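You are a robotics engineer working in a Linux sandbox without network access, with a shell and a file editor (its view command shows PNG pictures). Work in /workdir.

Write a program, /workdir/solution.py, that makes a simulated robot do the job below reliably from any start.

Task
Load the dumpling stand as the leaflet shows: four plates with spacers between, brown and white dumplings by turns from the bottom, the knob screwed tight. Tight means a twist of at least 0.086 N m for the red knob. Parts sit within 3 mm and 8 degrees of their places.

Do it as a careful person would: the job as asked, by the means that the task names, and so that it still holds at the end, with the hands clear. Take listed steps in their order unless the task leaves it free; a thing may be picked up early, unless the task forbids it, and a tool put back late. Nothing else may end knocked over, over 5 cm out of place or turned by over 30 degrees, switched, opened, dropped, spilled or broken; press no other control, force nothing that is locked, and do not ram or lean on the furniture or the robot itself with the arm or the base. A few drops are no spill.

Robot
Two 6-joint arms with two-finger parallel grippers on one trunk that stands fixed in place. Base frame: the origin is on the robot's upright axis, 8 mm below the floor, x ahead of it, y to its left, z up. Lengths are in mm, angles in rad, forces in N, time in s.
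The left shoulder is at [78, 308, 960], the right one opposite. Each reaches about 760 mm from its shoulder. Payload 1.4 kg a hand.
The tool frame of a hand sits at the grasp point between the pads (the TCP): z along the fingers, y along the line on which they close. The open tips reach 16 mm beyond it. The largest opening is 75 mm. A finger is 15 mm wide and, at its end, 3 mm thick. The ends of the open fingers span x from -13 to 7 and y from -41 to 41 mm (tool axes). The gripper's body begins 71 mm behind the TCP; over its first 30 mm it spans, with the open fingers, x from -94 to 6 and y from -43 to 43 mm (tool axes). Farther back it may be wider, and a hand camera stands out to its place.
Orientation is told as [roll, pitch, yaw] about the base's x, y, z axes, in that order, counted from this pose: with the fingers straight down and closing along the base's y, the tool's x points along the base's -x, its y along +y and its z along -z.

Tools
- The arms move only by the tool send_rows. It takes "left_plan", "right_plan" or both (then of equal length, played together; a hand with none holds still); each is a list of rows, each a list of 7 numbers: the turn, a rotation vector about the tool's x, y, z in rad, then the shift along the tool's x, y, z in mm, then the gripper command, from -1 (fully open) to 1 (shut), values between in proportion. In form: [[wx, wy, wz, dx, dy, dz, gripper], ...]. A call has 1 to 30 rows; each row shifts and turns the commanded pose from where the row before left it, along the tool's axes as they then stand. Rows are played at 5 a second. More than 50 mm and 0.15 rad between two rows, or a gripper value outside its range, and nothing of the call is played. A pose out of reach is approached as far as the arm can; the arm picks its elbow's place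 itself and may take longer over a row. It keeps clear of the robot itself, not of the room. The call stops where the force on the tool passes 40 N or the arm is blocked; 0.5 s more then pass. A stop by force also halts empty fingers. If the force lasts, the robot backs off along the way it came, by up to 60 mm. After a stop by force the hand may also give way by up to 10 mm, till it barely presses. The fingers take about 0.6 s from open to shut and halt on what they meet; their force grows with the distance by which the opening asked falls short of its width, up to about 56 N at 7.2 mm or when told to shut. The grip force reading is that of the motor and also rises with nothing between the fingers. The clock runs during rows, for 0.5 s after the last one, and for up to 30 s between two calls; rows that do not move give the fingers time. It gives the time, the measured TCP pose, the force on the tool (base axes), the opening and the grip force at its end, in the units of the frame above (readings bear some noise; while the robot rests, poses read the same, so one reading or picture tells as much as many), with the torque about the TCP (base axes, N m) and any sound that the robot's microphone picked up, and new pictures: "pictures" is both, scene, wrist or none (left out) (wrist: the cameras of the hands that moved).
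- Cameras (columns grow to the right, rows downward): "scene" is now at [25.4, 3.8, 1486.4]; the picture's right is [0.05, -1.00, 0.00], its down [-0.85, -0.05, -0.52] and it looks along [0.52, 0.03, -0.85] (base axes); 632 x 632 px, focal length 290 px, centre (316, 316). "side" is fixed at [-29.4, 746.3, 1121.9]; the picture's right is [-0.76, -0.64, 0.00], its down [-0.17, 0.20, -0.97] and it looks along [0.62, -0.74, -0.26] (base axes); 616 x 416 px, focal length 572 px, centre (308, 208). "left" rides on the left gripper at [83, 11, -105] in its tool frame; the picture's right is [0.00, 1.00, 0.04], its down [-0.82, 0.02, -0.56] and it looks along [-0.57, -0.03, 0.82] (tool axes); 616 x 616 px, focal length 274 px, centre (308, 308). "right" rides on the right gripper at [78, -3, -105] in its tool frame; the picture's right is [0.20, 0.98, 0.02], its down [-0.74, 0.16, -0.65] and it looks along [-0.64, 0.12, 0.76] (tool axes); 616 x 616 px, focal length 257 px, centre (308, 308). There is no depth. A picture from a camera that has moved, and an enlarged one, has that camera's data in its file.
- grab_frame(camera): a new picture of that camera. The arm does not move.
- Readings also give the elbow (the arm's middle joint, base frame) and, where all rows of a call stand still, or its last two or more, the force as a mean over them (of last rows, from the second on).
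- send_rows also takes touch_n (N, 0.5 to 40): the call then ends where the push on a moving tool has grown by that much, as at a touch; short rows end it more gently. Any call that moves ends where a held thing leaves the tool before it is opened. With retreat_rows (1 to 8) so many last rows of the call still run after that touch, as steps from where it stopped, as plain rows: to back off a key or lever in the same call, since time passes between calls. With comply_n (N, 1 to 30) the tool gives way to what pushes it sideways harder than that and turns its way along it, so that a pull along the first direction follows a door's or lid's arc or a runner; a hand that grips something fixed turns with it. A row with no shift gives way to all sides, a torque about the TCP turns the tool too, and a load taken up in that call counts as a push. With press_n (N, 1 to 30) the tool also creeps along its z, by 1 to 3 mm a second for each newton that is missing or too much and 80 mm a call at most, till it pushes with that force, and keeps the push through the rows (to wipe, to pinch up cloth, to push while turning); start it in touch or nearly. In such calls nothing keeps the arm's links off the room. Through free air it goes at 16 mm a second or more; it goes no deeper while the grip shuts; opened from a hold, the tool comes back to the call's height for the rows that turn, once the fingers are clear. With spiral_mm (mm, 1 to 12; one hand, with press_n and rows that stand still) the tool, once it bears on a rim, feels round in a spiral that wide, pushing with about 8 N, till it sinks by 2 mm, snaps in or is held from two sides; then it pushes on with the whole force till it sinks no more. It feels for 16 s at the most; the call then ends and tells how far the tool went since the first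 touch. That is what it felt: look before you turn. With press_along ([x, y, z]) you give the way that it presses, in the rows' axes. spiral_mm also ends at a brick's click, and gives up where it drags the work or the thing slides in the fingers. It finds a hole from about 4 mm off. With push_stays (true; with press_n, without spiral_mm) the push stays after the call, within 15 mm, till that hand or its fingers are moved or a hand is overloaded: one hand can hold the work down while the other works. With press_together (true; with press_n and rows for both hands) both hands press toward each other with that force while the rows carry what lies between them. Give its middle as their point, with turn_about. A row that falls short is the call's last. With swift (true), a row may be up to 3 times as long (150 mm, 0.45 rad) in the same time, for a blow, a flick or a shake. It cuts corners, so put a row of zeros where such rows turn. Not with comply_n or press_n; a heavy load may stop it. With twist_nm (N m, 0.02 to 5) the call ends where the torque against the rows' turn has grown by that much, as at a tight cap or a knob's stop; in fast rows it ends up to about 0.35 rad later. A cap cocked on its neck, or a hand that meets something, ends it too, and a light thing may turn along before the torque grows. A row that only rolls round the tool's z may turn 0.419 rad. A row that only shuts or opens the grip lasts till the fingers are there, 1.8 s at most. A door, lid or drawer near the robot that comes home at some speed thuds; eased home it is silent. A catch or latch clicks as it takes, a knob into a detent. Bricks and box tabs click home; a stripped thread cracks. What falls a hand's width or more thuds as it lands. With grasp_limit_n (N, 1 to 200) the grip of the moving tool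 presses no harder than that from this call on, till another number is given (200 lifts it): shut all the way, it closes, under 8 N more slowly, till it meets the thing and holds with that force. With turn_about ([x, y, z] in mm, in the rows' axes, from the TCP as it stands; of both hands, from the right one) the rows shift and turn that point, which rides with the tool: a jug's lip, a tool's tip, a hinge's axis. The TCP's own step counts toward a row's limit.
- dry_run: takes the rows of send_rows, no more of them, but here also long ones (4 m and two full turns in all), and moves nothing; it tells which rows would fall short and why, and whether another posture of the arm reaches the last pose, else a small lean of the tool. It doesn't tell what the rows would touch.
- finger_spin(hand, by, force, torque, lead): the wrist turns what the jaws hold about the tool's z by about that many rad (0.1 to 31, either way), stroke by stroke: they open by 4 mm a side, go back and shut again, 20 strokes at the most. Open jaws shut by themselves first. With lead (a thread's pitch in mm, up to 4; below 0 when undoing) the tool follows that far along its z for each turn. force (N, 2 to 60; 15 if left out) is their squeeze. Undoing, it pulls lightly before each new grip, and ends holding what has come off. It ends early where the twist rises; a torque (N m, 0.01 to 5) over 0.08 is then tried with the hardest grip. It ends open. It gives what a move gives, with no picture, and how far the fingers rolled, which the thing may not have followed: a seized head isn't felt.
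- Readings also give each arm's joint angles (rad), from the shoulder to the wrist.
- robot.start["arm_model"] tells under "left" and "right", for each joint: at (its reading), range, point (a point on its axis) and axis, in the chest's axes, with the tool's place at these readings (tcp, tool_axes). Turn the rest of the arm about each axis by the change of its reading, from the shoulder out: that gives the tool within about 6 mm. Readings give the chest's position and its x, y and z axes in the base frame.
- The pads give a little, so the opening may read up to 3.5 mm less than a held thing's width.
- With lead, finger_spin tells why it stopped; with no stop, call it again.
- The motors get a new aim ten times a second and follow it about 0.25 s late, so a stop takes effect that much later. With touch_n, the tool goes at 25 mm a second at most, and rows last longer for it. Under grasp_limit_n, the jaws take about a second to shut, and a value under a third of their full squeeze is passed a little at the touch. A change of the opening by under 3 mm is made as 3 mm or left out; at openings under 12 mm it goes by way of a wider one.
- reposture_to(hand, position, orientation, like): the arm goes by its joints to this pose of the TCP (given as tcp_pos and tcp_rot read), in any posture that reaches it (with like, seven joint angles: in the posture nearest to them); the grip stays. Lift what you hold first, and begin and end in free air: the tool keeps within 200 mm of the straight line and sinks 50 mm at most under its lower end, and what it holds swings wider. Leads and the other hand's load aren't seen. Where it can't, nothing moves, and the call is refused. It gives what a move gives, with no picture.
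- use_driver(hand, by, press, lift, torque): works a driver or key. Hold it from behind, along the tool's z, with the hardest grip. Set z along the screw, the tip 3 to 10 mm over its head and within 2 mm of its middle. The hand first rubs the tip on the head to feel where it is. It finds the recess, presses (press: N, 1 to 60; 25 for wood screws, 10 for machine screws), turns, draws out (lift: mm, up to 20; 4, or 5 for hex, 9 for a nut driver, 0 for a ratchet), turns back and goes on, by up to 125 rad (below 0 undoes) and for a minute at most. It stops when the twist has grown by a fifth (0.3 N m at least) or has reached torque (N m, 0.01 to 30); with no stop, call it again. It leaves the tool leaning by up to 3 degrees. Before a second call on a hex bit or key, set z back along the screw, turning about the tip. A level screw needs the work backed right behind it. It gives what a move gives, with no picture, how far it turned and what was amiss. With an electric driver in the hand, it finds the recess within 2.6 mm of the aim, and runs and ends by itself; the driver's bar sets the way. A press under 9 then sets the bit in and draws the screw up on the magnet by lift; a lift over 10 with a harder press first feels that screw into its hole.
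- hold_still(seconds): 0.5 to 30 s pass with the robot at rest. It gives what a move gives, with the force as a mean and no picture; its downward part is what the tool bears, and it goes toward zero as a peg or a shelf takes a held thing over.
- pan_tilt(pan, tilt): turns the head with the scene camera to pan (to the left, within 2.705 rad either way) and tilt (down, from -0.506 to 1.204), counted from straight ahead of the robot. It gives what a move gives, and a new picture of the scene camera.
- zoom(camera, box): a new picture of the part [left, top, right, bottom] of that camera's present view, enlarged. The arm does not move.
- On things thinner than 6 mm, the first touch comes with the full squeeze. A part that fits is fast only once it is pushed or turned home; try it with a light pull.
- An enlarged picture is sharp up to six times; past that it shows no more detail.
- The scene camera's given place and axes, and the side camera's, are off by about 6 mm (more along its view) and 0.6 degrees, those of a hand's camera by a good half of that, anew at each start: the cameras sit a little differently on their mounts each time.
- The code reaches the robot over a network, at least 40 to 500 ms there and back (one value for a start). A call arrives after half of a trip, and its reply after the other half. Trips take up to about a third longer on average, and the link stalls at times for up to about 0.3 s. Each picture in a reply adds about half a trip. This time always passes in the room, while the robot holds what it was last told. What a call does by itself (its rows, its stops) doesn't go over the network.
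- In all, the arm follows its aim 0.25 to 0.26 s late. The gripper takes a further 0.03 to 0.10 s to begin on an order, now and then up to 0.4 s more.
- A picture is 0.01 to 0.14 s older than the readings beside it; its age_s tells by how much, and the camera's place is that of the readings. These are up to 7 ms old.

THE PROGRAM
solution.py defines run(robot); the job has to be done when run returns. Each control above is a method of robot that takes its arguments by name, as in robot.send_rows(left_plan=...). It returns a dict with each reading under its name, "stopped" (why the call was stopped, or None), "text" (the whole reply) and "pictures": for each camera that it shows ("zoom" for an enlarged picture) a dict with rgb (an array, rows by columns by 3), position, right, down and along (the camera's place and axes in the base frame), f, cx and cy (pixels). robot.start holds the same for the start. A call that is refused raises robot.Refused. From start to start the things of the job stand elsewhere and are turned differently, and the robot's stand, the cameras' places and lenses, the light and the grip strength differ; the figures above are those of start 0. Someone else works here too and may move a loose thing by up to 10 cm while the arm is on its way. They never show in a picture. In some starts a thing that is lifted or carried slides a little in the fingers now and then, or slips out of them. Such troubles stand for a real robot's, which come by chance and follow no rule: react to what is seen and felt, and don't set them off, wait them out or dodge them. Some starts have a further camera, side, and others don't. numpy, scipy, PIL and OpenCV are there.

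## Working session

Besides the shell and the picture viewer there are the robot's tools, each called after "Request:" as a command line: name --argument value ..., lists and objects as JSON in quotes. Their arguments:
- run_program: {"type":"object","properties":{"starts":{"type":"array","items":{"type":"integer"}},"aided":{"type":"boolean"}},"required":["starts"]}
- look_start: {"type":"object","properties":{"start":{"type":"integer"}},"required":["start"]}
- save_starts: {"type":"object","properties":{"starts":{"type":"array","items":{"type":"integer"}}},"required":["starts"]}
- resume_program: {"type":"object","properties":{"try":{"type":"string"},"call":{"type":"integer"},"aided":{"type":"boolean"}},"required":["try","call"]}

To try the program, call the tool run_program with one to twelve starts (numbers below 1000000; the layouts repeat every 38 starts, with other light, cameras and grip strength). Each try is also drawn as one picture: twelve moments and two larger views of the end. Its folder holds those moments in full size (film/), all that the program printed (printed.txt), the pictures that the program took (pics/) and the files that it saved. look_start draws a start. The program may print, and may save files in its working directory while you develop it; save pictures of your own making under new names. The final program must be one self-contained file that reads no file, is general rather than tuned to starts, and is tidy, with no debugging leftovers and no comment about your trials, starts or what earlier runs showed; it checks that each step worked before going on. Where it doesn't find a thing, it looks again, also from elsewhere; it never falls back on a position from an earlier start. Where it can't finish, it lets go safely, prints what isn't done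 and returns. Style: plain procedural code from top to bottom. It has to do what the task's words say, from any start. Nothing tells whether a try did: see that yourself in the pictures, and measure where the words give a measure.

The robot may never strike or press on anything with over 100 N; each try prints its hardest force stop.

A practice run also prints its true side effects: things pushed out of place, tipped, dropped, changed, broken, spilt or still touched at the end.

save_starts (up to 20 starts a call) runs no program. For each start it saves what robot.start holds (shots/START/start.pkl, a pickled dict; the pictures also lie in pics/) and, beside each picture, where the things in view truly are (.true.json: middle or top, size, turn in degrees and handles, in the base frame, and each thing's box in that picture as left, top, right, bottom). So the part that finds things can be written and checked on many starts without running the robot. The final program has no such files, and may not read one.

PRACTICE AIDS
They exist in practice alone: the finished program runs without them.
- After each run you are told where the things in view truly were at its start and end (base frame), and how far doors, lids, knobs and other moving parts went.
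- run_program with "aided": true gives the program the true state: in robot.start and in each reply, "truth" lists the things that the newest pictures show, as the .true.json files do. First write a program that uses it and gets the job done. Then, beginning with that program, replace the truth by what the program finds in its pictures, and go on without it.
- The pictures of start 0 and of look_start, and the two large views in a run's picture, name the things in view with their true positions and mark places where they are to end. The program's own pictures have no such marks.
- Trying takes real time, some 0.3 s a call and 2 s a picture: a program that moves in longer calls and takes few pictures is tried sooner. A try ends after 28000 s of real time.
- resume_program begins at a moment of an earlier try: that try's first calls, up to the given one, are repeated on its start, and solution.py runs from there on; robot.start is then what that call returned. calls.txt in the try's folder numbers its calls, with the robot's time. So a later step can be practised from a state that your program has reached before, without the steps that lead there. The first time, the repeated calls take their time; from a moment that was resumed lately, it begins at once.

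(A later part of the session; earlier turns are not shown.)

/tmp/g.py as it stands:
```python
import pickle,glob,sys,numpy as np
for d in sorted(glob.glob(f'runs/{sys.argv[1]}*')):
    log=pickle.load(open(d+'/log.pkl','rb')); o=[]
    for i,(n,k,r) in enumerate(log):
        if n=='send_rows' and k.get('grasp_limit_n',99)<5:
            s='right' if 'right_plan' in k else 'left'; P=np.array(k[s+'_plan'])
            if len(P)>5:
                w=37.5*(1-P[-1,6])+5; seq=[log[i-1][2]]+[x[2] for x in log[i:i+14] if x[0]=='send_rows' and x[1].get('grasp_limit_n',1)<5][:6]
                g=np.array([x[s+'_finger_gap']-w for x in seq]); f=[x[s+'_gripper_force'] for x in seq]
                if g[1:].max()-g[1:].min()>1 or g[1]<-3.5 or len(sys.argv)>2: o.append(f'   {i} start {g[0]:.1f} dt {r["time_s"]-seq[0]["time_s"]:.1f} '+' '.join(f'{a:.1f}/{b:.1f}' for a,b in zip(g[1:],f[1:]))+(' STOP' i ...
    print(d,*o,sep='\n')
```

```bash
cd /workdir && ls runs | tr '\n' ' '; ls runs/037_start18 | grep -v '^o0\|^c0\|^o1\|^c1'; for r in runs/02[0-9]* runs/03[0-6]*; do if [ -s $r/printed.txt ]; then echo "== $r"; head -c 1500 $r/printed.txt; fi; done
```

```text
001_start0 003_start0 004_start0 004_start13 004_start4 004_start8 005_start4 006_start9 007_start9 008_start0 008_start1 008_start10 008_start11 008_start13 008_start16 008_start19 008_start2 008_start3 008_start5 008_start6 008_start7 009_start11 009_start19 010_start11 010_start16 011_start0 011_start11 011_start13 011_start16 011_start19 011_start6 012_start13 013_start16 014_start16 015_start16 016_start16 017_start0 017_start1 017_start13 017_start15 017_start17 017_start18 017_start2 017_start3 017_start4 017_start5 017_start6 017_start9 018_start1 019_start10 019_start11 019_start12 019_start14 019_start16 019_start18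 019_start19 019_start2 019_start3 019_start6 019_start7 019_start8 020_start11 021_start11 022_start11 023_start11 024_start11 025_start18 026_start18 027_start11 028_start11 029_start11 030_start11 031_start11 032_start18 033_start18 034_start10 035_start19 036_start19 037_start10 037_start11 037_start12 037_start14 037_start16 037_start18 037_start19 037_start2 037_start3 037_start6 037_start7 037_start8 calls.txt
film
film.png
log.pkl
pics
printed.txt
solution.py
trace.txt
== runs/020_start11
45 30 30.4/1.2 28.4/2.0! 29.0/1.4! 28.1/2.1! 29.0/2.2! 30.4/0.8! 30.4/0.0 30.4/0.0 30.4/0.1 30.4/0.1
45 29 29.4/0.0 29.4/0.0 29.4/0.0 29.4/0.1 29.4/0.1 29.4/0.0 29.4/0.1 29.4/0.0 29.4/0.1 29.4/0.0
45 28.4 28.4/1.0 28.4/0.0 28.4/0.4 28.4/0.0 28.4/0.2 28.4/0.1 28.4/0.1 28.4/0.0 28.4/0.1 28.4/0.1
40 30 30.4/0.2 30.4/0.1 30.4/0.0 30.4/0.2 30.4/0.0 30.4/0.1 30.4/0.0 30.4/0.1 30.4/0.1 30.4/0.0
40 29 29.4/0.0 29.4/0.0 29.4/0.0 29.4/0.0 29.4/0.1 29.4/0.1 29.4/0.0 29.4/0.0 29.4/0.0 29.4/0.1
40 28.4 28.4/0.0 28.4/0.1 28.4/0.1 28.4/0.2 28.4/0.0 28.4/0.1 28.4/0.0 28.4/0.0 28.4/0.0 28.4/0.1
35 30 30.4/0.1 30.4/0.1 30.4/0.0 30.4/0.0 30.4/0.0 30.4/0.0 30.4/0.1 30.4/0.1 30.4/0.1 30.4/0.0
35 29 29.4/0.1 29.4/0.0 29.4/0.1 29.4/0.1 29.4/0.1 29.4/0.1 29.4/0.1 29.4/0.1 29.4/0.1 29.4/0.0
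35 28.4 28.4/0.1 28.4/0.0 28.4/0.0 28.4/0.1 28.4/0.0 28.4/0.0 28.4/0.0 28.4/0.1 28.4/0.1 28.4/0.1
== runs/021_start11
step 0.5 45.5:45.9/0.1(1.0) 45.0:45.9/0.1(0.9) 44.5:45.9/0.0(1.0) 44.0:42.9/0.0(0.9) 43.5:42.9/0.2(1.0) 43.0:42.9/0.1(0.9) 42.5:42.9/0.2(1.0) 42.0:42.9/0.0(0.9)
step 1 45.0:45.9/0.1(1.0) 44.0:42.9/0.1(1.4) 43.0:42.9/0.0(1.0) 42.0:42.9/0.0(0.9) 41.0:39.9/0.1(1.5) 40.0:39.9/0.1(0.9) 39.0:39.9/0.1(0.9) 38.0:37.0/0.0(1.5)
step 1.4 44.6:45.9/0.0(0.9) 43.2:42.9/0.1(1.5) 41.8:42.9/0.0(0.9) 40.4:39.9/0.1(1.5) 39.0:39.9/0.1(1.0) 37.6:37.0/0.0(0.9) 36.2:37.0/0.1(1.0)
step 1.6 44.4:45.9/0.1(0.9) 42.8:42.9/0.1(1.5) 41.2:39.9/0.0(1.4) 39.6:39.9/0.0(1.0) 38.0:37.0/0.0(1.4) 36.4:37.0/0.1(1.0)
step 2 44.0:42.9/0.0(1.5) 42.0:42.9/0.1(0.9) 40.0:39.9/0.2(1.0) 38.0:37.0/0.1(1.4) 36.0:37.0/0.1(1.0)
step 2.5 43.5:42.9/0.0(1.4) 41.0:39.9/0.0(1.5) 38.5:39.9/0.2(0.9) 36.0:36.0/0.0(0.9)
step 3.1 42.9:42.9/0.1(0.9) 39.8:39.9/0.0(1.5) 36.7:37.0/0.0(1.4)
31 31.0/0.5!(1.4) 30.0/4.4!(1.1) 30.7/0.0(1.4) 30.7/0.0(1.5) 30.7/0.0(1.0) 30.7/0.1(1.5) 30.7/0.1(1.5) 30.7/0.1(1.4)
30.5 30.7/0.0(1.2) 30.7/0.0(1.1) 30.7/0.0(1.0) 30.7/0.0(1.2) 30.7/0.0(0.9) 30.7/0.1(0.9) 30.7/0.1(1.1) 30.7/0.0(1.0)
30 29.7/0.0(1.4) 29.7/0.1(1.5) 29.7/0.0(1.0) 29.7/0.1(1.5) 29.7/0.1(1.5) 29.7/0.1(1.4) 29.7/0.1(0.9) 29.7/0.0(1.4)
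29.5 29.7/0.0(1.1) 29.7/0.1(1.0) 29.7/0.1(1.1) 29.7/0.1(1.1) 29.7/0.0(0.9) 29.7/0.0(1.1) 29.7/0.1(1.0) 29.7/0.1(1.1)
29 28.7/1.0(1.4) 29.0/0.8(0.9) 29.0/0.6(1.4) 29.0/0.1(1.4) 29.0/0.1(1.0) 29.0/0.1(1.1) 29.0/0.1(0.9) 29.0/0.1(1.1)
28.5 28.1/0.8(1.5) 28.4/0.9(0.9) 28.4/0.8(1.4) 28.4/0.6(1.4) 28.7/0.8(0.9) 28.7/1== runs/022_start11
lim 1 1:54.1/0.2(1.8) 1:56.8/0.1(1.5) 2:62.0/0.1(1.1) 3:59.7/0.1(1.4) 4:53.8/0.0(1.7) 5:50.8/0.1(1.9) 6:47.9/0.1(2.0) 8:44.9/0.0(2.3) 10:37.6/0.1(2.7)
  sleep 66.0/0.1(1.0) 0.0/0.0(3.9) 0.0/0.0(0.9) 0.0/0.0(1.0)
  ask 60:74.9/0.0(2.0)60.1/0.0(1.5)60.1/0.0(0.9) 56:71.0/0.1(1.7)56.1/0.0(1.5)56.1/0.1(0.9) 52:67.0/0.1(1.7)56.8/0.1(0.9)52.1/0.1(0.9) 48:63.0/0.1(1.8)47.9/0.0(1.4)47.9/0.0(1.0) 44:59.1/0.1(1.8)43.9/0.0(1.4)43.9/0.1(1.0) 40:55.1/0.1(1.7)44.9/0.0(0.9)38.9/0.1(0.9)
lim 1.5 1:66.0/0.1(1.0) 1:29.0/0.0(3.4) 2:61.7/0.2(1.1) 3:59.7/0.1(1.3) 4:56.8/0.0(1.5) 5:52.8/0.2(1.7) 6:52.8/0.0(2.0) 8:44.9/0.1(2.3) 10:35.6/0.0(2.9)
  sleep 57.1/0.1(1.5) 0.0/0.0(3.9) 0.0/0.1(1.0) 0.0/0.0(0.9)
  ask 60:74.9/0.1(1.9)66.0/0.2(1.0)60.1/0.1(0.9) 56:71.0/0.1(1.8)58.1/0.1(1.1)55.1/0.2(1.0) 52:67.0/0.0(1.7)58.1/0.1(0.9)52.1/0.1(0.9) 48:63.0/0.1(1.7)47.9/0.1(1.5)47.9/0.1(0.9) 44:59.1/0.1(1.7)48.8/0.1(1.0)43.9/0.1(1.0) 40:55.1/0.1(1.7)39.9/0.0(1.4)39.9/0.0(1.0)
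lim 3 1:57.1/0.0(1.5) 1:54.1/0.0(1.8) 2:57.1/0.0(1.4) 3:60.1/0.1(1.3) 4:55.8/0.1(1.5) 5:54.1/0.3(1.8) 6:51.2/0.1(1.9) 8:38.9/0.0(2.7) 10:38.0/0.1(3.0)
  sleep 57.1/0.1(1.4) 0.0/0.0(3.9) 0.0/0.1(1.2) 0.0/0.0(0.9)
  ask 60:74.2/0.0(2.1)64.4/0.0(1.0)59.4/0.2(0.9) 56:71.3/0.1(1.6)56.4/0.1(1.3)56.4/0.1(0.9) 52:67.3/0.1(1.7)51.5/0.1(1.4)51.5/0.0(1.0) 48:63.4/0.0(1.6)48.5/0.0(1.4)48.5/0.1(1.0) 44:59.4/0.1(1.7)43.6/0.0(1.5)43.6/0.0(0.9) 40:55.4/0.1(1.7)40.6/0.1(1.4)40.6/0.1(1.0)
lim 6 1:56.8/0.0(1.5) 1:64.7/0.1(1.1) 2:41.6/0.1(2.4) 3:59.7/0.1(1.3) == runs/023_start11
33 31.3
 a 31.7/0.0x8 32.0/0.0x3 32.3/0.0x3 32.7/0.1x15 33.0/0.1x7 33.3/0.0x3 33.7/0.0x1 | last 33.0/0.0
 b 29.0/0.6x4 29.4/0.5x5!1 29.7/0.2x3 30.0/0.4x1 31.0/1.1x1 31.7/0.1x19 32.0/0.0x7 | last 29.0/0.1
 c 29.0/0.5x3 29.4/0.6x5 29.7/0.8x4 30.0/0.2x1 31.0/0.7x1 31.7/0.0x19 32.0/0.1x7 | last 29.0/0.3
32 30.3
 a 30.7/0.1x3 31.4/0.1x3 31.7/0.1x18 32.0/0.0x5 32.3/0.1x11 | last 31.7/0.0
 b 27.7/3.6x1 28.1/0.9x5 28.4/0.8x5 28.7/0.8x8 29.0/1.0x1 29.4/0.5x2 30.4/0.0x1 30.7/0.0x12 31.0/0.1x5 | last 30.7/0.0
 c 28.1/0.7x1 28.4/1.2x9 28.7/0.7x8 29.0/0.9x1 29.4/0.6x2 30.4/0.1x2 30.7/0.0x12 31.0/0.0x5 | last 30.7/0.0
31 29.3
 a 29.7/0.1x4 30.0/0.1x4 30.4/0.0x4 30.7/0.1x16 31.0/0.1x9 31.4/0.1x3 | last 30.7/0.0
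 b 27.1/0.8x4 27.7/0.6x7 28.1/0.6x9 28.4/0.0x1 29.0/0.8x1 29.4/0.0x2 29.7/0.1x12!1 30.0/0.1x4 | last 28.1/0.8
 c 27.4/0.5x3 27.7/0.8x7 28.1/0.4x9 28.4/0.2x1 29.0/1.1x1 29.4/0.0x2 29.7/0.1x12 30.0/0.1x4 30.4/0.1x1 | last 28.1/0.4
30 28.3
 a 28.7/0.1x1 29.0/0.1x5 29.4/0.0x4 29.7/0.1x19 30.0/0.1x6 30.4/0.1x5 | last 29.7/0.0
 b 26.1/1.1x5 26.4/1.4x7 26.7/0.7x8 27.1/0.6x6 27.7/0.5x2 28.7/0.0x9 29.0/0.1x3 | last 26.1/0.8
 c 26.1/1.3x1 26.4/1.0x5 26.7/0.9x13 27.1/1.1x7 27.7/0.8x2 28.7/0.1x9 29.0/0.1x3 | last 26.4/1.4
32 29
 a 30.7/0.1x1 31.0/0.1x3 31.4/0.0x6 31.7/0.1x2 32.0/0.1x12 32.3/0.1x16 | last 31.4/0.0
 b 27.4/0.7x6 27.7/0.8x3 28.1/0.3x11 28.4/0.0x15 28.7/0.2x1 29.0/0.1x3 29.4/0.1x1 | last 27.7/0.7
 c 27.4/0.6x6 27.7/0.6x3 28.1/0.2x11 28.4/0.1x15 28.7/0.1x1 29.0/0.1x3 29.4/0.0x1 | las== runs/024_start11
shut1.5 n 10 -6/6.0x1 -4/4.0x3 -3/2.8x1 -1/1.2x1 0/1.2x1 | rest 1.7 -0.2
shut1 n 120 -5/5.4x2 -4/3.4x35 -3/2.4x4 -2/1.3x18 -1/1.0x55 0/0.8x6 | rest 1.0 0.2
w-6 L1 n 95 -4/3.3x12 -3/2.7x5 -2/1.2x5 -1/1.1x34 0/0.9x28 1/0.9x8 | rest 1.1 -0.6
w-4.5 L1 n 17 -5/6.2x1!1 -4/4.1x3 -3/2.1x2 -2/2.1x2 -1/1.7x3 0/1.3x1 1/0.9x2 | rest 1.8 -0.0
w-3 L1 n 7 -3/1.7x1!1 -1/1.2x3 | rest 0.5 -2.9
w-3 L4 n 14 -4/4.2x7!7 -3/3.2x4!3 | rest 1.1 -2.7
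w-2 L9 n 83 -4/2.7x20!20 -3/2.2x36!34 -2/1.6x24!15 | rest 0.2 -1.6
w-2 L25 n 97 -4/5.9x1!1 -3/2.6x31!31 -2/2.3x62!57 | rest 0.6 -2.0
near shut1 n 32 -10/19.0x1 -4/3.5x2 -3/3.8x1 -2/1.2x12 -1/0.8x13 | rest 0.3 -3.3
== runs/025_start18
hold 189.1
hold 190.1
['stopped', 'text', 'every row is in reach', 'pictures'] every row is in reach
pan 191.3
pan 192.4
pan 193.5
repo 194.3
repo 195.1
repo 195.9
hold 196.9
4.9935901165008545 ['position', 'right', 'down', 'along', 'f', 'cx', 'cy', 'age_s', 'rgb'] 0.023
hold 199.1
== runs/027_start11
A 2.2+1.2 n 100 -2/0.1x97 -1/0.2x3 | rest 0.0 -2.1
A 2.2+1.2 b n 7 -2/1.2x6 -1/0.1x1 | rest 0.7 -1.7
A 2.2+.8 n 56 -3/2.9x9 -2/2.2x46 -1/0.0x1 | rest 0.9 0.2
A L1 one step n 71 -3/1.9x1!1 -2/1.3x32!29 -1/1.1x31!8 0/1.1x7 | rest 0.3 -0.7
A L25 grid n 39 -2/2.0x21!20 -1/2.0x18!18 | rest 1.2 0.9
B n 24 -7/3.6x1 -5/1.1x1 -3/3.1x3 -2/2.5x19 | rest 0.7 0.5
== runs/028_start11
1.7
 a 44.9/0.0x40 | last 44.9/0.0
 b 40.9/0.1x3 41.9/0.1x36 43.9/0.0x1 | last 41.9/0.0
 c 40.9/0.1x3 41.9/0.1x37 | last 41.9/0.0
1.9
 a 44.9/0.1x8 47.9/0.1x32 | last 47.9/0.0
 b 40.9/0.1x10 41.9/0.1x30 | last 41.9/0.1
 c 40.9/0.0x10 41.9/0.1x30 | last 41.9/0.1
2.2
 a 47.5/0.1x25 47.9/0.1x15 | last 47.5/0.1
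 b 40.6/0.1x6 40.9/0.1x6 41.6/0.0x19 41.9/0.1x9 | last 41.6/0.0
 c 40.6/0.0x3 40.9/0.0x5 41.2/0.0x1 41.6/0.0x19 41.9/0.1x9 43.6/0.1x2 43.9/0.1x1 | last 41.6/0.0
3
 a 47.5/0.1x40 | last 47.5/0.1
 b 40.6/0.1x9 41.6/0.0x31 | last 40.6/0.0
 c 40.6/0.0x9 41.6/0.1x31 | last 40.6/0.0
4.4
 a 45.5/0.0x31 47.5/0.1x9 | last 45.5/0.1
 b 38.3/0.0x3 38.6/0.1x8 39.3/0.1x28 40.6/0.0x1 | last 39.3/0.0
 c 38.3/0.1x3 38.6/0.1x5 39.3/0.1x28 40.6/0.1x2 41.2/0.1x1 41.6/0.1x1 | last 39.3/0.1
== runs/029_start11
P0 n 22 -7/2.0x2 -5/1.3x10 -4/1.1x7 -3/1.1x3 | rest -2.9 -3.8
P1 n 7 -6/2.0x2 -4/2.4x1 -3/1.6x1 -2/1.1x1 -1/1.3x1 0/1.5x1 | rest 0.7 -1.0
P2 n 9 -9/2.0x1 -8/0.8x1 -7/1.8x3 -6/0.9x2 -2/0.4x1 -1/2.0x1 | rest -1.8 -4.9
P3 n 20 -10/4.4x1 -7/1.1x1 -6/4.4x2 -5/2.3x4 -4/1.6x6 -3/1.2x4 -2/0.3x2 | rest -1.1 -2.0
P4 n 7 -7/0.9x2 -6/5.0x1 -5/1.9x1 -4/1.0x2 -1/2.2x1 | rest -0.6 -3.8
P5 n 9 -6/0.5x1 -4/1.8x1 -2/1.9x2 -1/1.4x4 0/0.7x1 | rest 0.9 0.4
== runs/030_start11
S0 n 21 -11/4.0x1 -5/4.8x1 -4/4.2x2 -3/2.5x11 -1/1.3x5 0/0.4x1 | rest 0.7 0.6
S1 n 69 -9/5.6x1 -6/4.2x8 -5/2.6x1 -4/2.3x5 -3/2.1x10 -2/0.8x12 -1/2.0x6 0/1.2x12 1/0.8x14 | rest 1.9 -1.3
S2 n 30 -8/5.5x1 -6/5.1x1 -4/2.5x2 -3/2.5x3 -2/1.4x1 -1/0.9x11 0/0.8x9 1/0.8x2 | rest 0.1 -0.2
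S3 n 82 -9/5.4x1 -6/4.6x1 -5/3.4x5 -4/3.7x12 -3/2.9x9 -2/1.8x19 -1/1.1x14 0/1.0x17 1/0.8x4 | rest 1.8 -0.7
S4 n 20 -7/4.7x1 -5/4.8x3 -3/2.6x5 -2/1.3x1 -1/0.8x8 0/0.5x2 | rest 0.3 -0.0
S5 n 80 -7/5.6x1 -4/4.3x4 -3/3.4x5 -2/2.5x22 -1/1.7x8 0/1.1x28 1/0.8x12 | rest 1.3 1.2
S6 n 100 -4/3.4x21 -3/3.0x7 -2/1.8x7 -1/1.0x33 0/0.7x24 1/0.6x8 | rest 1.4 0.6
S7 n 31 -8/16.5x1 -3/3.7x2 -2/2.5x9 -1/1.9x9 0/1.1x2 1/0.7x8 | rest 1.2 1.8
S8 n 2 -7/5.9x1 -3/2.6x1 | rest 0.2 0.2
== runs/031_start11
5 0 n 60 -6/6.0x1!1 -5/4.3x1 -4/3.7x4 -3/2.3x22 -2/2.0x1 -1/1.1x15 0/0.7x14 1/0.8x2 | rest 0.4 -0.0
6.5 0 n 60 -4/2.8x1 -3/2.9x10 -2/1.2x1 -1/1.1x21 0/1.0x14 1/1.0x13 | rest 0.1 1.4
5 1 n 13 -6/6.4x1!1 -3/3.4x4 -2/1.7x4 -1/0.8x2 0/0.7x1 1/0.7x1 | rest 1.2 -0.1
6.5 1 n 53 -6/3.9x8!1 -5/3.9x4 -4/3.0x9 -3/2.3x3 -2/1.4x15 -1/1.1x9 0/0.6x1 1/0.7x4 | rest 0.3 -1.6
5 2 n 60 -4/4.0x6!1 -3/3.7x6 -2/2.2x11 -1/1.4x4 0/1.1x22 1/0.8x11 | rest 1.2 0.4
RuntimeError: the dumpling is not where it was
== runs/035_start19
{'stopped': None, 'text': 'every row is in reach', 'every row is in reach': '', 'pictures': {}}
left hand would fall short: row 1 (row 1: the arm is stretched; short by 406.0 mm and 0.0 rad; no clear posture reaches the last pose from here)
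395.3 [409.7, 211.6, 995.0] [-0.148, -0.71, -0.869] 74.5 [448.8, -113.6, 991.0] [ 33.89 -49.12  49.65  29.76   1.44  -2.03] head pan, tilt: [0.0, 0.998]
[426.   197.99 995.96] [-0.12 -0.73 -0.93]
396.3 [421.0, 199.9, 994.8] [-0.133, -0.724, -0.911] 74.5 [448.8, -113.6, 991.0] [ 4.19 -9.44 11.72 11.08 -0.34 -0.34] head pan, tilt: [0.0, 0.998]
400.0 [423.0, 200.8, 987.5] [-0.136, -0.707, -0.907] 74.5 [448.8, -113.6, 991.0] [ 2.92  9.91 12.54  5.28  9.61  1.06] head pan, tilt: [0.0, 0.998]
403.9 [428.2, 195.0, 1002.5] [-0.105, -0.758, -0.937] 74.5 [448.8, -113.6, 991.0] [ -2.42 -11.48  -2.03 -14.78 -11.16  -6.8 ] head pan, tilt: [0.0, 0.998]
407.7 [421.8, 200.9, 987.3] [-0.136, -0.703, -0.909] 74.5 [448.8, -113.6, 991.0] [ 1.5   8.11 13.72  9.49 12.51  3.05] head pan, tilt: [0.0, 0.998]
411.4 [429.1, 195.8, 1001.9] [-0.103, -0.756, -0.941] 74.5 [448.8, -113.6, 991.0] [ -0.89  -6.26  -6.94 -11.25 -10.55  -1.26] head pan, tilt: [0.0, 0.998]
412.4 [428.8, 195.7, 1001.9] [-0.105, -0.756, -0.941] 74.5 [448.8, -113.6, 991.0] [ -1.04  -6.21  -7.26  -9.6  -11.14  -0.88] head pan, tilt: [0.0, 0.998]
416.1 [424.3, 202.1, 988.2] [-0.134, -0.705, -0.911] 74.5 [448.8, -113.6, 991.0] [ 5.63 16.15  1.31 14.54 10.53  8.21] head pan, tilt: [0.0, 0.998]
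420.0 == runs/036_start19
400.5 [452.8, -116.5, 998.0] [ -6.25 -13.53  -4.36  -7.56  -9.41 -11.04]
405.2 [453.7, -115.3, 998.0] [ -4.21  -7.8  -12.15  -4.76  -9.96  -9.19]
409.9 [451.5, -115.4, 998.3] [ -3.27 -17.77   0.54 -10.56  -9.51  -5.23]
414.8 [452.8, -114.1, 996.3] [ -0.34  -4.22 -12.07  -3.26 -11.69  -7.62]
419.5 [453.1, -114.4, 997.5] [ -2.33  -5.33 -14.25  -2.23  -9.27  -4.96]
424.2 [443.9, -109.6, 983.1] [ 9.64 15.45  3.2   8.77  2.1  11.75]
427.9 [444.3, -109.8, 981.3] [ 7.18 22.65 -0.13 12.12  7.23  8.58]
```

```bash
cd /workdir && for r in 027 029 030 031; do echo "== $r"; awk '/back_off\(robot, grip\[1\]\)/{f=1;next} f' runs/${r}_start11/solution.py; done; for r in 020 028; do echo "== $r"; awk '/^RESUME=/{f=1} f' runs/${r}_start11/solution.py; done
```

```text
== 027
N = 100
VARIANTS = {
 'A 2.2+1.2': lambda g, w: g([w - 2.2] + [w - 1.] * 4, grasp_limit_n=200),
 'A 2.2+1.2 b': lambda g, w: g([w - 2.2] + [w - 1.] * 4, grasp_limit_n=200),
 'A 2.2+.8': lambda g, w: g([w - 2.2] + [w - 1.4] * 4, grasp_limit_n=200),
 'A L1 one step': lambda g, w: (g(w + 2.3, 2, grasp_limit_n=200), g(w - 1.5, 6, grasp_limit_n=1))[1],
 'A L25 grid': lambda g, w: (g(w + 3.8, 2, grasp_limit_n=200), g(w - 1.2, 6, grasp_limit_n=25))[1],
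 'B': lambda g, w: (g([w - 2.2] + [w - 1.] * 4, grasp_limit_n=200), g(0, 5, grasp_limit_n=1))[1],
}
== 029
N = 70
def pinch(g, w):
    start = 36.9 / 33 * w + RNG.normal(-.3, .5)
    for k in range(5):
        a = g([start + 5] * 2 + [start] * 2, grasp_limit_n=200)
        b = g(a[0] - 1.9, 3, grasp_limit_n=1)
        c = g(a[0] - 1.9, 1)
        squash = (b[1] + c[1]) / 2 / .78
        say('try', k, '%.1f' % start, a, b, c)
        if squash > 1.7: break
        start = c[0] + squash + 1
    d = g(0, 6, grasp_limit_n=1)
    say('end', d)
    return d
VARIANTS = {'P%d' % i: pinch for i in range(6)}
== 030
N = 100
VARIANTS = {'S%d' % i: (lambda g, w: g(0, 14, grasp_limit_n=1)) for i in range(9)}
== 031
N = 60
VARIANTS = {'%s %d' % (d, i): (lambda g, w, d=d: g(w - d, 12, grasp_limit_n=1)) for i in range(4) for d in (5, 6.5)}
== 020
== 028
```

```bash
cd /workdir && python3 /tmp/g.py 037 all | awk '/start(7|16|18|11)$/{f=1} /runs/&&!/start(7|16|18|11)$/{f=0} f'; cat runs/026_start18/printed.txt | head -20; cat fl.py; cat /tmp/f0.py
```

```text
runs/037_start11
   73 start 15.0 dt 4.0 -1.5/2.7 -1.5/1.9 -1.5/2.6 -1.5/2.2 -1.5/2.8 -1.5/2.1
   117 start 15.0 dt 4.1 0.1/0.2 0.1/0.9 0.1/1.5 0.1/0.6 0.1/1.0 0.1/0.1
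   144 start 15.0 dt 4.3 -0.5/0.7 -0.5/0.9 -0.5/1.2 -0.5/1.1 -0.5/1.0 -18.7/0.1
   173 start 14.6 dt 4.1 -0.9/1.3 -0.9/1.4 -0.9/1.1 -0.9/1.5 -0.9/1.2 -0.9/1.3
   272 start 15.0 dt 4.1 -0.5/0.8 -0.5/1.1 -0.5/1.5 -0.5/1.3 -0.5/0.8 -0.5/0.9
   314 start 15.0 dt 4.1 0.1/1.1 0.1/0.9 0.1/0.4 0.1/0.5 0.1/0.6 0.1/0.4
   347 start 15.0 dt 3.9 -1.9/2.5 -1.9/2.4 -1.9/2.8 -1.9/2.5 -1.9/2.1 -1.9/1.6
   440 start 15.0 dt 4.2 -0.9/0.8 -0.9/1.0 -0.9/0.7 -0.9/0.7 -0.9/0.8 -0.9/0.9
   485 start 14.6 dt 3.9 -2.8/3.1 -2.8/3.2 -2.8/2.9 -2.8/3.0 -2.8/3.8 -2.8/3.0
   516 start 15.0 dt 4.1 -0.5/1.2 -0.5/1.3 -0.5/1.3 -0.5/0.9 -0.5/0.6 -0.5/1.7
   604 start 15.0 dt 3.9 -0.5/1.3 -0.5/1.3 -0.5/0.6 -0.5/1.3 -0.5/1.6 -0.5/1.1
   648 start 15.0 dt 4.1 0.5/1.5 0.5/0.9 0.5/1.2 0.5/1.0 0.5/1.5 0.5/1.3
   676 start 15.0 dt 3.9 -2.2/3.1 -2.2/3.3 -2.2/3.4 -2.2/3.3 -2.5/3.1 -2.5/3.0
runs/037_start16
   91 start 15.2 dt 3.8 2.4/0.4 2.4/0.1 2.4/0.7 2.4/0.8 2.4/0.8 -11.9/0.0
   121 start 14.9 dt 3.8 -2.8/5.0 -2.8/4.7 -2.8/4.8 -2.8/5.1 -2.8/4.8 -2.8/5.0
   181 start 14.6 dt 4.0 -0.3/1.9 -0.3/1.0 -0.3/0.9 -0.3/0.8 -0.3/1.3 -0.3/1.2
   210 start 14.9 dt 3.8 -2.8/5.1 -2.8/5.1 -2.8/4.5 -2.8/5.3 -2.8/4.7 -2.8/4.5
   310 start 14.6 dt 3.8 -2.2/3.5 -2.2/2.6 -2.2/3.0 -2.2/2.9 -2.2/3.2 -2.2/3.1
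   353 start 14.6 dt 3.8 0.0/1.2 0.0/1.4 0.0/1.3 0.0/1.2 0.0/1.2 0.0/1.6
   381 start 14.9 dt 4.0 -0.8/2.4 -0.8/0.9 -0.8/1.6 -0.8/1.7 -0.8/1.7 -0.8/2.0
   479 start 15.1 dt 3.1 -5.3/7.3 -5.3/7.6 -8.4/9.6 -9.8/5.7 -9.8/6.2 -9.8/5.9 STOP
   524 start 14.6 dt 3.8 1.7/1.2 1.7/1.0 1.7/1.0 1.7/1.1 1.7/0.6 1.7/0.7
   555 start 14.9 dt 3.8 -1.7/3.1 -1.7/2.7 -1.7/2.4 -1.7/2.4 -1.7/2.4 -1.7/2.3
   654 start 14.9 dt 3.8 2.0/0.7 2.0/1.1 2.0/1.0 2.0/0.5 2.0/0.4 2.0/0.9
   699 start 15.1 dt 4.0 0.3/1.0 0.3/0.9 0.3/1.5 0.3/0.7 0.3/0.6 0.3/0.8
   727 start 15.1 dt 3.8 -1.4/3.6 -1.4/3.3 -1.4/3.1 -1.4/3.1 -1.4/3.3 -1.4/2.6
runs/037_start18
   109 start 15.4 dt 3.8 -0.3/1.3 -0.3/1.5 -0.3/2.1 -0.3/1.3 0.0/1.1 0.0/1.8
   157 start 14.6 dt 3.1 -5.5/0.0 -5.2/0.4 -9.7/5.3 -9.7/6.0 -9.7/5.1 -9.7/5.4 STOP
   195 start 15.2 dt 4.0 -0.5/1.1 -0.5/1.1 -0.5/1.4 -0.5/1.4 -0.5/1.4 -0.5/1.1
   299 start 14.7 dt 3.8 1.9/1.1 1.9/0.5 1.9/0.8 1.9/1.2 1.9/0.8 1.9/0.2
   347 start 15.6 dt 4.0 0.7/1.4 0.7/1.3 0.7/0.5 0.7/1.4 -20.5/0.1 -32.3/0.0
   378 start 14.7 dt 3.7 -6.3/7.9 -6.0/7.9 -8.5/6.4 -8.2/5.7 -8.2/6.0 -8.2/6.4 STOP
   411 start 14.7 dt 3.9 -0.9/0.9 -0.9/1.6 -0.9/1.7 -0.9/2.0 -0.9/1.6 -0.9/1.5
   513 start 14.7 dt 3.8 -2.3/3.9 -2.3/3.4 -2.3/3.8 -2.3/3.9 -2.3/4.1 -2.3/3.4
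   562 start 15.3 dt 4.0 -0.4/0.7 -0.4/1.6 -0.4/1.1 -0.4/1.9 -0.4/1.5 -0.4/1.8
   591 start 14.5 dt 3.8 1.6/1.1 1.6/1.0 1.6/0.5 1.6/0.7 1.6/0.9 1.6/1.3
   695 start 14.5 dt 3.8 1.6/0.5 1.6/0.7 1.6/1.1 1.6/1.1 1.6/0.8 1.6/0.5
   740 start 14.5 dt 3.8 1.6/0.8 1.6/0.9 1.6/0.5 1.6/0.8 1.6/0.8 1.6/0.7
   772 start 14.5 dt 3.8 -2.9/4.2 -2.9/4.2 -2.9/4.6 -2.9/4.7 -2.9/4.7 -2.9/4.6
runs/037_start7
   74 start 15.1 dt 4.1 0.4/0.9 0.4/0.7 0.4/1.1 0.4/1.0 0.4/1.0 0.4/0.8
   128 start 15.0 dt 4.2 -0.7/1.9 -0.7/1.0 -0.7/1.4 -0.7/1.3 -0.7/1.5 -0.7/1.3
   162 start 15.0 dt 4.0 -0.4/0.9 -0.4/1.3 -0.4/0.8 -0.4/1.3 -0.4/1.1 -0.4/1.1
   255 start 15.0 dt 3.8 -2.1/3.1 -2.1/3.3 -2.1/3.2 -6.7/17.7 -7.7/5.8 -7.4/5.3
   306 start 15.0 dt 3.8 -2.5/3.8 -2.5/4.1 -2.5/4.0 -2.5/3.8 -2.5/3.5 -2.5/3.8
   339 start 15.0 dt 3.8 -1.4/2.7 -1.4/3.1 -1.4/2.5 -1.4/2.6 -1.4/2.2 -1.4/2.6
   472 start 15.0 dt 4.0 0.3/1.1 0.3/1.2 0.3/1.1 0.3/0.8 0.3/0.9 0.3/1.2
   518 start 15.0 dt 4.0 -0.7/1.3 -0.7/1.7 -0.7/2.0 -0.7/1.1 -0.7/1.6 -0.7/1.2
   550 start 15.0 dt 4.0 -0.7/1.1 -0.4/0.6 -0.4/1.1 -0.7/1.2 -0.7/1.5 -0.4/1.4
   648 start 14.7 dt 4.1 -2.8/4.8 -2.8/5.1 -2.8/5.4 -2.8/4.5 -2.8/4.7 -2.8/4.6
   687 start 15.0 dt 3.8 -1.1/2.4 -1.1/2.9 -1.1/2.3 -1.1/2.7 -1.1/2.6 -1.1/3.2
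   727 start 14.9 dt 3.8 -1.2/3.3 -1.2/3.2 -1.2/3.2 -1.2/3.2 -1.2/2.7 -1.2/3.0
   759 start 14.6 dt 4.0 -1.2/1.1 -1.2/1.6 -1.2/1.2 -1.2/1.3 -1.2/1.1 -1.2/1.1
import sys
for l in open(f'runs/{sys.argv[1]}/film.txt'):
    a,b,c=l.split('|'); v=[float(x) for x in b.split()]; o=[]
    for x in v:
        if x>38.5: continue
        if o and abs(x-o[-1][0])<.25: o[-1][1]+=1
        else: o.append([x,1])
    print(a.split()[0],a.split()[-1],*['%.1f'%x+('x%d'%n if n>1 else '') for x,n in o],c.strip())
def edge(robot):
    g = robot.grab_frame(camera='right')['pictures']['right']['rgb'][395:425, 60:215].astype(float).mean(2)
    return np.clip((g - 45) / (100 - 45), 0, 1).sum(1).mean()
def g(robot, gap, n=1, quick=False, **kw):
    rows = [[0,0,0,0,0,0,1-x/37.5] for x in np.atleast_1d(gap).tolist()]*n
    if quick:
        FLIP[0] *= -1
        kw['left_plan'] = [[0,0,0,0,0,FLIP[0],-1]] * len(rows)
    r = robot.send_rows(right_plan=rows, **kw)
    return r['right_finger_gap'], r['right_gripper_force'], bool(r['stopped']), r['time_s']
FLIP = [1]
def run(robot):
    cal = [(g(robot, a, 3, grasp_limit_n=200)[0], edge(robot)) for a in (56, 50, 44, 38)]
    k = np.polyfit([c[1] for c in cal], [c[0] for c in cal], 1)
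    out = open('film.txt', 'w')
    for name, f, n in VARIANTS:
        for i in range(n):
            t = g(robot, 50.3 + 3 * i / n, 3, grasp_limit_n=200)[3]
            a = f(robot)
            s = [np.polyval(k, edge(robot)) for j in range(24)]
            r = robot.hold_still(seconds=.5)
            print(name, '%.1f %.1f%s |' % (a[3] - t, a[0], '!' * a[2]), *['%.1f' % x for x in s], '| %.1f/%.1f' % (r['right_finger_gap'], r['right_gripper_force']), file=out, flush=True)
```

```bash
cd /workdir && for r in 026_start18 032_start18 033_start18; do echo == $r; tail -n 12 runs/$r/solution.py | grep -v "^    " ; python3 fl.py $r | cut -c1-230; done
```

```text
== 026_start18
def run(robot):
VARIANTS = [('L25', lambda r: g(r, 31, 1, True, grasp_limit_n=25), 10), ('sh1', lambda r: g(r, 0, 1, True, grasp_limit_n=1), 20), ('L1', lambda r: g(r, 30, 1, True, grasp_limit_n=1), 15)]
L25 34.7 34.7 33.1 31.8 30.9 30.6x14 30.2/3.3
L25 34.2 33.6 32.1 31.1 30.7x15 30.2/3.4
L25 33.6 33.1 32.0 31.5x16 31.1/2.5
L25 41.2 37.3x2 34.3 33.4 32.0 31.4 31.1x11 30.8/2.5
L25 35.0 34.7 33.3 31.9 30.8 30.2x14 29.7/4.3
L25 34.2 34.1 32.7 31.5 30.9x2 30.6x13 30.5/3.3
L25 34.2 33.9 32.6 31.3 30.7x15 30.2/3.6
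L25 34.4 34.0 32.7 32.0 31.2 30.6x14 30.2/3.8
L25 33.6 33.4 32.2 31.2 30.6x15 30.2/3.4
L25 43.4 35.7 35.0 33.2 32.0 30.7 30.4x11 30.0/3.8
sh1 38.9 37.7 36.1 35.1 34.4 33.8 33.5x13 33.3/1.0
sh1 38.1 35.6x3 34.3 33.4 32.9x13 32.5/1.3
sh1 40.6 37.6 36.1 34.9x6 32.3 33.2 31.8 30.5 30.2x5 30.0/3.7
sh1 37.0 37.0 35.1 34.3x16 33.9/0.7
sh1 40.0 37.1 35.5 34.8 34.4x10 32.6x2 31.7 30.2 29.4/5.2
sh1 37.5 37.5 35.2 34.9 34.6x2 33.1 31.9 31.6 30.8 30.4x9 30.0/4.4
sh1 40.9 38.1 36.0 35.3x3 33.8 32.6 32.0 31.6x9 31.4/2.5
sh1 38.4 38.5 35.7 34.9 33.7 33.3 33.0x13 32.8/1.1
sh1 44.8 36.0x2 34.4 33.7 33.3x10 32.8/0.9
sh1 38.9 36.1 35.0 34.2 33.6x5 33.3x9 33.0/1.2
sh1 44.2 38.3 36.3 35.6x2 34.4 33.4 32.9x10 32.5/1.7
sh1 44.5 35.8x2 34.1 33.4 33.0x10 32.8/1.3
sh1 38.9 36.0x2 34.4 33.4x14 33.0/1.6
sh1 38.9 36.1x2 34.3 33.5x14 33.3/1.2
sh1 38.6 36.4x2 34.7 34.2 33.7x14 33.3/0.8
sh1 38.4 35.7x2 35.0 33.4 33.0x14 32.8/1.7
sh1 46.2 37.7 35.6 35.2x2 34.9x2 33.6 32.3 31.6x6 31.1/2.9
sh1 46.2 37.3x2 35.1 34.7x4 34.4 33.9 32.0 31.3x3 30.8/3.4
sh1 38.9 35.9 35.1 33.4x15 33.0/1.3
sh1 38.9 36.2x2 34.5 33.7x2 33.4x12 33.3/1.0
L1 46.2 37.3x2 35.1 34.6x5 34.2 32.1 31.4 31.1x3 30.8/3.7
L1 43.7 37.9 35.5 35.2x4 33.5 32.3 31.7x6 31.4/2.6
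L1 38.4 35.7x3 34.6 33.3 32.9x13 32.5/1.2
L1 45.6 36.9x2 34.9 34.4 34.0x10 33.9/0.9
L1 39.8 37.0x2 34.8 34.3x3 34.0x11 33.9/1.2
L1 44.0 38.0x2 35.3x4 34.0 32.6 32.0x2 31.7x5 31.4/2.7
L1 45.4 36.5x2 34.6 34.0x2 33.7x8 33.6/1.0
L1 39.5 36.6x2 34.7 34.3 33.9x13 33.6/0.9
L1 38.1 37.9x2 35.1x4 34.2 32.7 31.8x2 31.5x8 31.1/2.7
L1 45.4 36.4x2 34.3 33.9x2 33.6x9 33.3/0.7
L1 39.5 36.7 35.2 34.5 34.0x12 33.7x2 33.6/0.9
L1 35.8 35.8x2 34.2 33.3 33.0x14 32.8/1.4
L1 39.8 36.9x2 34.7 34.4x3 34.1x11 33.9/0.2
L1 36.1 36.2x2 34.4 33.9 33.4x14 33.3/1.5
L1 39.2 36.9 36.3 35.0 34.5 33.7x14 33.3/1.4
== 032_start18
def run(robot):
VARIANTS = [('sh1', lambda r: g(r, 0, 1, True, grasp_limit_n=1), 16), ('L1', lambda r: g(r, 31, 1, True, grasp_limit_n=1), 10), ('free', lambda r: g(r, 31, 1, True, grasp_limit_n=200), 6)]
sh1 44.0 38.1x2 35.3x4 33.5 32.4 31.8x2 31.5x5 31.8x7 31.4/2.3
sh1 36.4 36.5 34.5x2 33.9x21 33.6/0.9
sh1 43.7 37.7 36.2 35.0x4 33.9 32.6 31.8 31.3x12 31.1/3.0
sh1 35.0 35.0 34.7x2 34.4x4 32.8 31.6 31.1x15 30.8/2.8
sh1 37.8 36.1 35.2x4 34.1 32.8 31.9 31.6x16 31.4/2.9
sh1 40.3 37.3x2 34.9 34.5x5 32.8x2 30.8 30.3 30.0x10 30.0/3.9
sh1 44.0 37.9x2 35.2x3 32.4 31.7x16 31.4/1.8
sh1 37.5 37.1 34.9x4 34.6x2 33.3 32.6 33.2 30.9 30.3x3 30.0x10 29.7/4.4
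sh1 44.0 38.3 37.9 35.2x5 33.6 32.4 31.8 31.5x12 31.4/3.0
sh1 43.4 37.4x2 35.1 34.8x5 34.5x4 33.8x10 33.6/0.6
sh1 36.7 35.0 34.5 34.0x5 33.7x17 33.6/0.8
sh1 35.0 34.8 34.4 34.1x22 33.9/0.8
sh1 37.0 36.9 34.3x23 33.9/0.9
sh1 35.0 34.9 34.4x19 32.9x3 30.9 29.7/4.7
sh1 43.1 37.8x2 35.2x2 34.8x2 33.7 32.4 31.7 31.4x13 31.1/2.9
sh1 37.2 35.1x2 34.6x3 34.3x3 32.5x3 30.5 30.0x4 29.7x8 29.4/4.6
L1 43.4 37.6x2 35.1x2 34.8x4 33.5 32.2 33.5 32.7 30.8 27.8 31.0x7 30.8/0.3
L1 35.0 34.9x2 32.1 31.6 30.4 29.7x3 29.4x16 29.1/2.0
L1 37.2 37.2 34.4 32.9 31.7x3 31.4x18 31.1/0.0
L1 33.3 33.4 31.4 30.8x9 30.5x13 30.5/1.0
L1 37.5 37.5 34.6x2 31.8x3 31.3 28.3 25.2 24.1 31.3x14 31.1/0.2
L1 43.1 37.3x2 34.4x2 31.4x19 31.1/0.1
L1 37.2 37.2 34.4x2 31.4x21 31.1/0.3
L1 36.1 35.6 33.4 32.7 31.1 30.7x20 30.2/0.2
L1 42.3 36.8 36.4 33.4x2 31.0 30.7x16 30.5/0.5
L1 34.4 34.7 33.4 31.6x22 31.4/0.1
free 31.4 31.6x24 31.4/0.0
free 31.4 31.6x24 31.4/0.0
free 31.4 31.6x24 31.4/0.0
free 31.4 31.6x24 31.4/0.0
free 31.4 31.7x24 31.4/0.2
free 31.4 31.7x24 31.4/0.2
== 033_start18
def run(robot):
VARIANTS = [('sh2.2', lambda r: g(r, 0, 1, True, grasp_limit_n=2.2), 15), ('sh3', lambda r: g(r, 0, 1, True, grasp_limit_n=3), 15), ('sh4', lambda r: g(r, 0, 1, True, grasp_limit_n=4), 8)]
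sh2.2 40.9 38.2x2 35.4x2 34.1 33.1 32.7x18 32.5/1.5
sh2.2 35.0 34.5 33.6 33.1x4 32.2x3 31.3 30.3 29.8x13 29.4/4.5
sh2.2 35.6 35.6 33.9 33.4 33.0x21 32.8/1.8
sh2.2 34.7 34.4 33.6 33.3x4 32.4 32.1x2 30.9 29.8 29.3x13 28.8/5.2
sh2.2 35.8 36.1 34.5 33.6x3 33.3x2 32.0 30.6 32.1x4 31.8x11 31.4/2.4
sh2.2 35.3 35.5 33.0x23 32.8/1.7
sh2.2 42.6 36.8x2 34.7 34.3x3 33.6 32.2 31.2 30.8x13 30.5/3.8
sh2.2 34.7 34.6x2 34.1x2 33.3 31.5 30.8x18 30.2/3.6
sh2.2 35.0 34.8x2 33.4 31.9 31.4x20 31.1/2.4
sh2.2 40.3 37.1x2 34.7x2 34.4x2 32.8 31.6 31.2 30.9x7 31.2x6 30.8/3.1
sh2.2 43.1 37.9x2 35.3x2 35.0 33.6 32.9 32.6x15 32.2/1.5
sh2.2 43.4 37.4x2 35.3 34.8x3 33.3 32.0 31.5 31.2x13 30.8/2.9
sh2.2 42.8 37.1x2 34.8 34.4x2 33.6 32.3 31.2x2 30.9x12 30.5/3.0
sh2.2 35.3 35.2x3 34.6 33.1 32.1 31.6x18 31.1/2.5
sh2.2 37.2 36.8 34.9x2 34.6 33.9 32.4 31.6 31.2x17 30.8/3.4
sh3 35.0 35.2x2 33.1 32.7x4 31.9x2 30.6 29.1 30.2 29.2 28.3 28.0x4 27.0 27.3 26.9 26.1 25.6 25.1 25.2/7.7
sh3 34.2 34.5 32.0x2 31.7 30.3 29.6 29.3x18 28.8/1.8
sh3 35.8 36.0 33.1 31.7 31.2 30.6x3 29.4 27.9 27.5 27.2x14 26.9/4.4
sh3 35.8 33.1x2 31.4 30.6 30.3x2 29.6 28.4 27.6 27.2x15 26.6/4.3
sh3 35.8 36.0 32.9x2 31.1 30.8 30.4x2 29.7 28.2 27.5 27.1x14 26.6/4.5
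sh3 33.9 34.0x2 31.5x2 31.2 30.8 29.1 28.2 27.8x16 27.4/3.1
sh3 41.7 36.5x2 33.6x2 31.4 31.1x2 30.3 29.1 28.2 27.8x12 27.2/4.4
sh3 33.3 33.7 31.4 31.0x2 30.5 29.2 28.1 27.8x17 27.2/3.8
sh3 36.1 36.4 33.5 32.3 31.3 31.0x3 30.6 29.4 28.2 27.6x14 27.2/4.0
sh3 42.6 37.2x2 34.3x2 31.8x2 31.1 29.9 29.5 29.1x13 28.6/2.1
sh3 34.7 35.1 33.4 32.1 31.4 30.3 29.7x4 29.0 27.7 27.0x2 26.3 25.9x10 25.2/7.6
sh3 34.7 34.5x2 31.9x2 31.2 30.2 29.6 29.3x17 28.8/1.9
sh3 35.0 35.2 32.4x2 31.4 30.3 29.8x4 29.1 27.5 28.1 27.2 26.3 26.0x10 25.5/7.2
sh3 42.8 37.5x2 34.7 34.3 31.9x3 30.1 29.5x14 28.8/1.9
sh3 37.8 35.6 35.1 32.7 32.3 31.4 30.3 29.9 29.6x3 29.3 27.5 28.2 27.4 26.4 25.9x9 25.5/7.2
sh4 32.8 32.8x2 31.4 30.6 30.2x3 28.7 27.6 27.1x15 26.6/4.8
sh4 41.7 35.7 33.2 32.9 31.4 30.8 30.4x2 30.1 29.3 27.8 27.2x7 26.9x4 26.6/4.6
sh4 42.6 36.7 35.5 33.8 31.7 31.3x2 30.9 29.5 28.4 27.8x12 27.4/3.3
sh4 33.6 33.7 31.9 31.3x3 30.1 28.9 28.1 27.7x16 27.4/3.7
sh4 43.4 37.5 35.7 34.5 32.0x2 31.1 29.8 29.5x3 28.3 26.9 26.5x9 25.8/5.9
sh4 33.9 34.2x2 31.8x2 31.4 29.9 29.2x3 28.2 27.2 26.3x13 25.8/6.2
sh4 36.7 34.9 34.0 32.1 31.4x2 30.0 29.3 28.9x2 28.6 27.4 26.6 26.1x12 25.5/7.0
sh4 36.7 33.9x2 31.6x2 31.1 30.2 29.0x2 28.7x3 27.9 26.8 27.9 26.9 25.9 25.5x8 24.9/8.5
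```

```bash
cd /workdir && cat /tmp/l.py; python3 /tmp/l.py 037_start7 254 264 | cut -c1-220;  python3 /tmp/l.py 037_start18 155 162 | cut -c1-220; tail -n 22 runs/028_start11/solution.py
```

```text
import pickle,sys,numpy as np
np.set_printoptions(precision=2,suppress=True,linewidth=200)
log=pickle.load(open(f'runs/{sys.argv[1]}/log.pkl','rb'))
for i in range(int(sys.argv[2]),int(sys.argv[3])):
    n,k,r=log[i]
    if n!='send_rows': print(i,n); continue
    s='right' if 'right_plan' in k else 'left'
    P=np.array(k[s+'_plan'])
    print(i,s[0],len(P),'sum',P[:,3:6].sum(0),'ask %.1f'%(37.5*(1-P[-1,6])),{a:b for a,b in k.items() if 'plan' not in a},'t',r['time_s'],'gap',r[s+'_finger_gap'],'F',r[s+'_gripper_force'],r[s+'_tcp_pos'],r['stopped'])
254 r 1 sum [-6.61  1.24 -2.81] ask 45.8 {} t 409.9 gap 45.8 F 0.1 [604.7, -197.8, 780.4] None
255 r 12 sum [0. 0. 0.] ask 25.8 {'grasp_limit_n': 1} t 413.7 gap 28.7 F 3.1 [605.2, -198.0, 780.6] None
256 r 1 sum [-0.61  0.02 -0.12] ask 25.8 {} t 414.5 gap 28.7 F 3.3 [605.2, -198.0, 780.6] None
257 r 3 sum [0. 0. 0.] ask 0.0 {'grasp_limit_n': 1} t 415.7 gap 28.7 F 3.2 [605.2, -198.0, 780.6] None
258 r 7 sum [-33.16   1.61 -21.44] ask 0.0 {} t 418.2 gap 24.1 F 17.7 [604.5, -198.8, 808.9] None
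259 grab_frame
260 l 6 sum [31.87 -0.16 -1.3 ] ask 75.0 {} t 421.1 gap 74.9 F 0.0 [501.9, 156.9, 973.7] None
261 r 20 sum [ -6.47 204.36 -67.65] ask 0.0 {} t 425.7 gap 23.4 F 5.3 [552.0, 4.2, 876.4] None
262 zoom
263 zoom
155 r 2 sum [ 6.97 -4.63  0.59] ask 47.4 {} t 259.7 gap 47.0 F 0.0 [443.1, -222.0, 776.8] None
156 r 1 sum [-2.49  0.98 -1.74] ask 47.4 {} t 260.4 gap 47.0 F 0.1 [443.1, -221.7, 776.9] None
157 r 12 sum [0. 0. 0.] ask 27.4 {'grasp_limit_n': 1} t 263.5 gap 26.9 F 0.0 [443.8, -221.7, 777.6] stopped in row 10 (right hand): the held thing left the tool; the commanded pose is now the measured one
158 r 1 sum [-1.47  0.93 -0.36] ask 27.4 {} t 264.3 gap 27.2 F 0.4 [443.9, -221.6, 777.7] None
159 r 3 sum [0. 0. 0.] ask 0.0 {'grasp_limit_n': 1} t 265.9 gap 22.7 F 5.3 [444.2, -221.6, 777.9] None
160 r 7 sum [-30.02   0.53 -20.62] ask 0.0 {} t 267.9 gap 22.7 F 6.0 [445.1, -221.7, 808.4] None
161 grab_frame
def run(robot):
    try:
        if RESUME: MODEL['vacant'] = []; restore(RESUME); robot = Proxy(robot); load(robot); withdraw(robot)
        else: _run(Proxy(robot))
    except BaseException: say(traceback.format_exc()); print(traceback.format_exc().splitlines()[-1])
    finally: pickle.dump(DEV['log'], open('log.pkl', 'wb')); say('END', len(LOADED), 'cpu', time.process_time())
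import collections
def g(robot, gap, n=1, **kw):
    r = robot.send_rows(right_plan=[[0,0,0,0,0,0,1-x/37.5] for x in np.atleast_1d(gap).tolist()]*n, **kw)
    return r['right_finger_gap'], r['right_gripper_force'], bool(r['stopped'])
def stats(name, o):
    c = collections.defaultdict(list)
    for a in o: c[a[0]].append(a)
    print(name, *['%.1f/%.1fx%d%s' % (k, np.mean([a[1] for a in v]), len(v), '!%d' % sum(a[2] for a in v) if any(a[2] for a in v) else '') for k, v in sorted(c.items())], '| last', '%.1f/%.1f' % o[-1][:2])
def run(robot):
    for d in (1.7, 1.9, 2.2, 3, 4.4):
        a, b, c = [], [], []
        for i in range(40):
            a.append(g(robot, [48, 46.1], 1, grasp_limit_n=200))
            b.append(g(robot, 45 - d, 2, grasp_limit_n=1))
            c.append(g(robot, 45 - d, 1))
        print(d); stats(' a', a); stats(' b', b); stats(' c', c)
```

```bash
cd /workdir && grep -E "try|end|PLAN" runs/029_start11/trace.txt | sed -e 's/, False//g; s/, True/!/g; s/^\[[0-9]* [0-9]*s\] //' | awk '/PLAN/{n=0} n++<24' | cut -c1-80 | paste - - | column -t -s$'\t' | head -80
```

```text
bash: column: command not found
```

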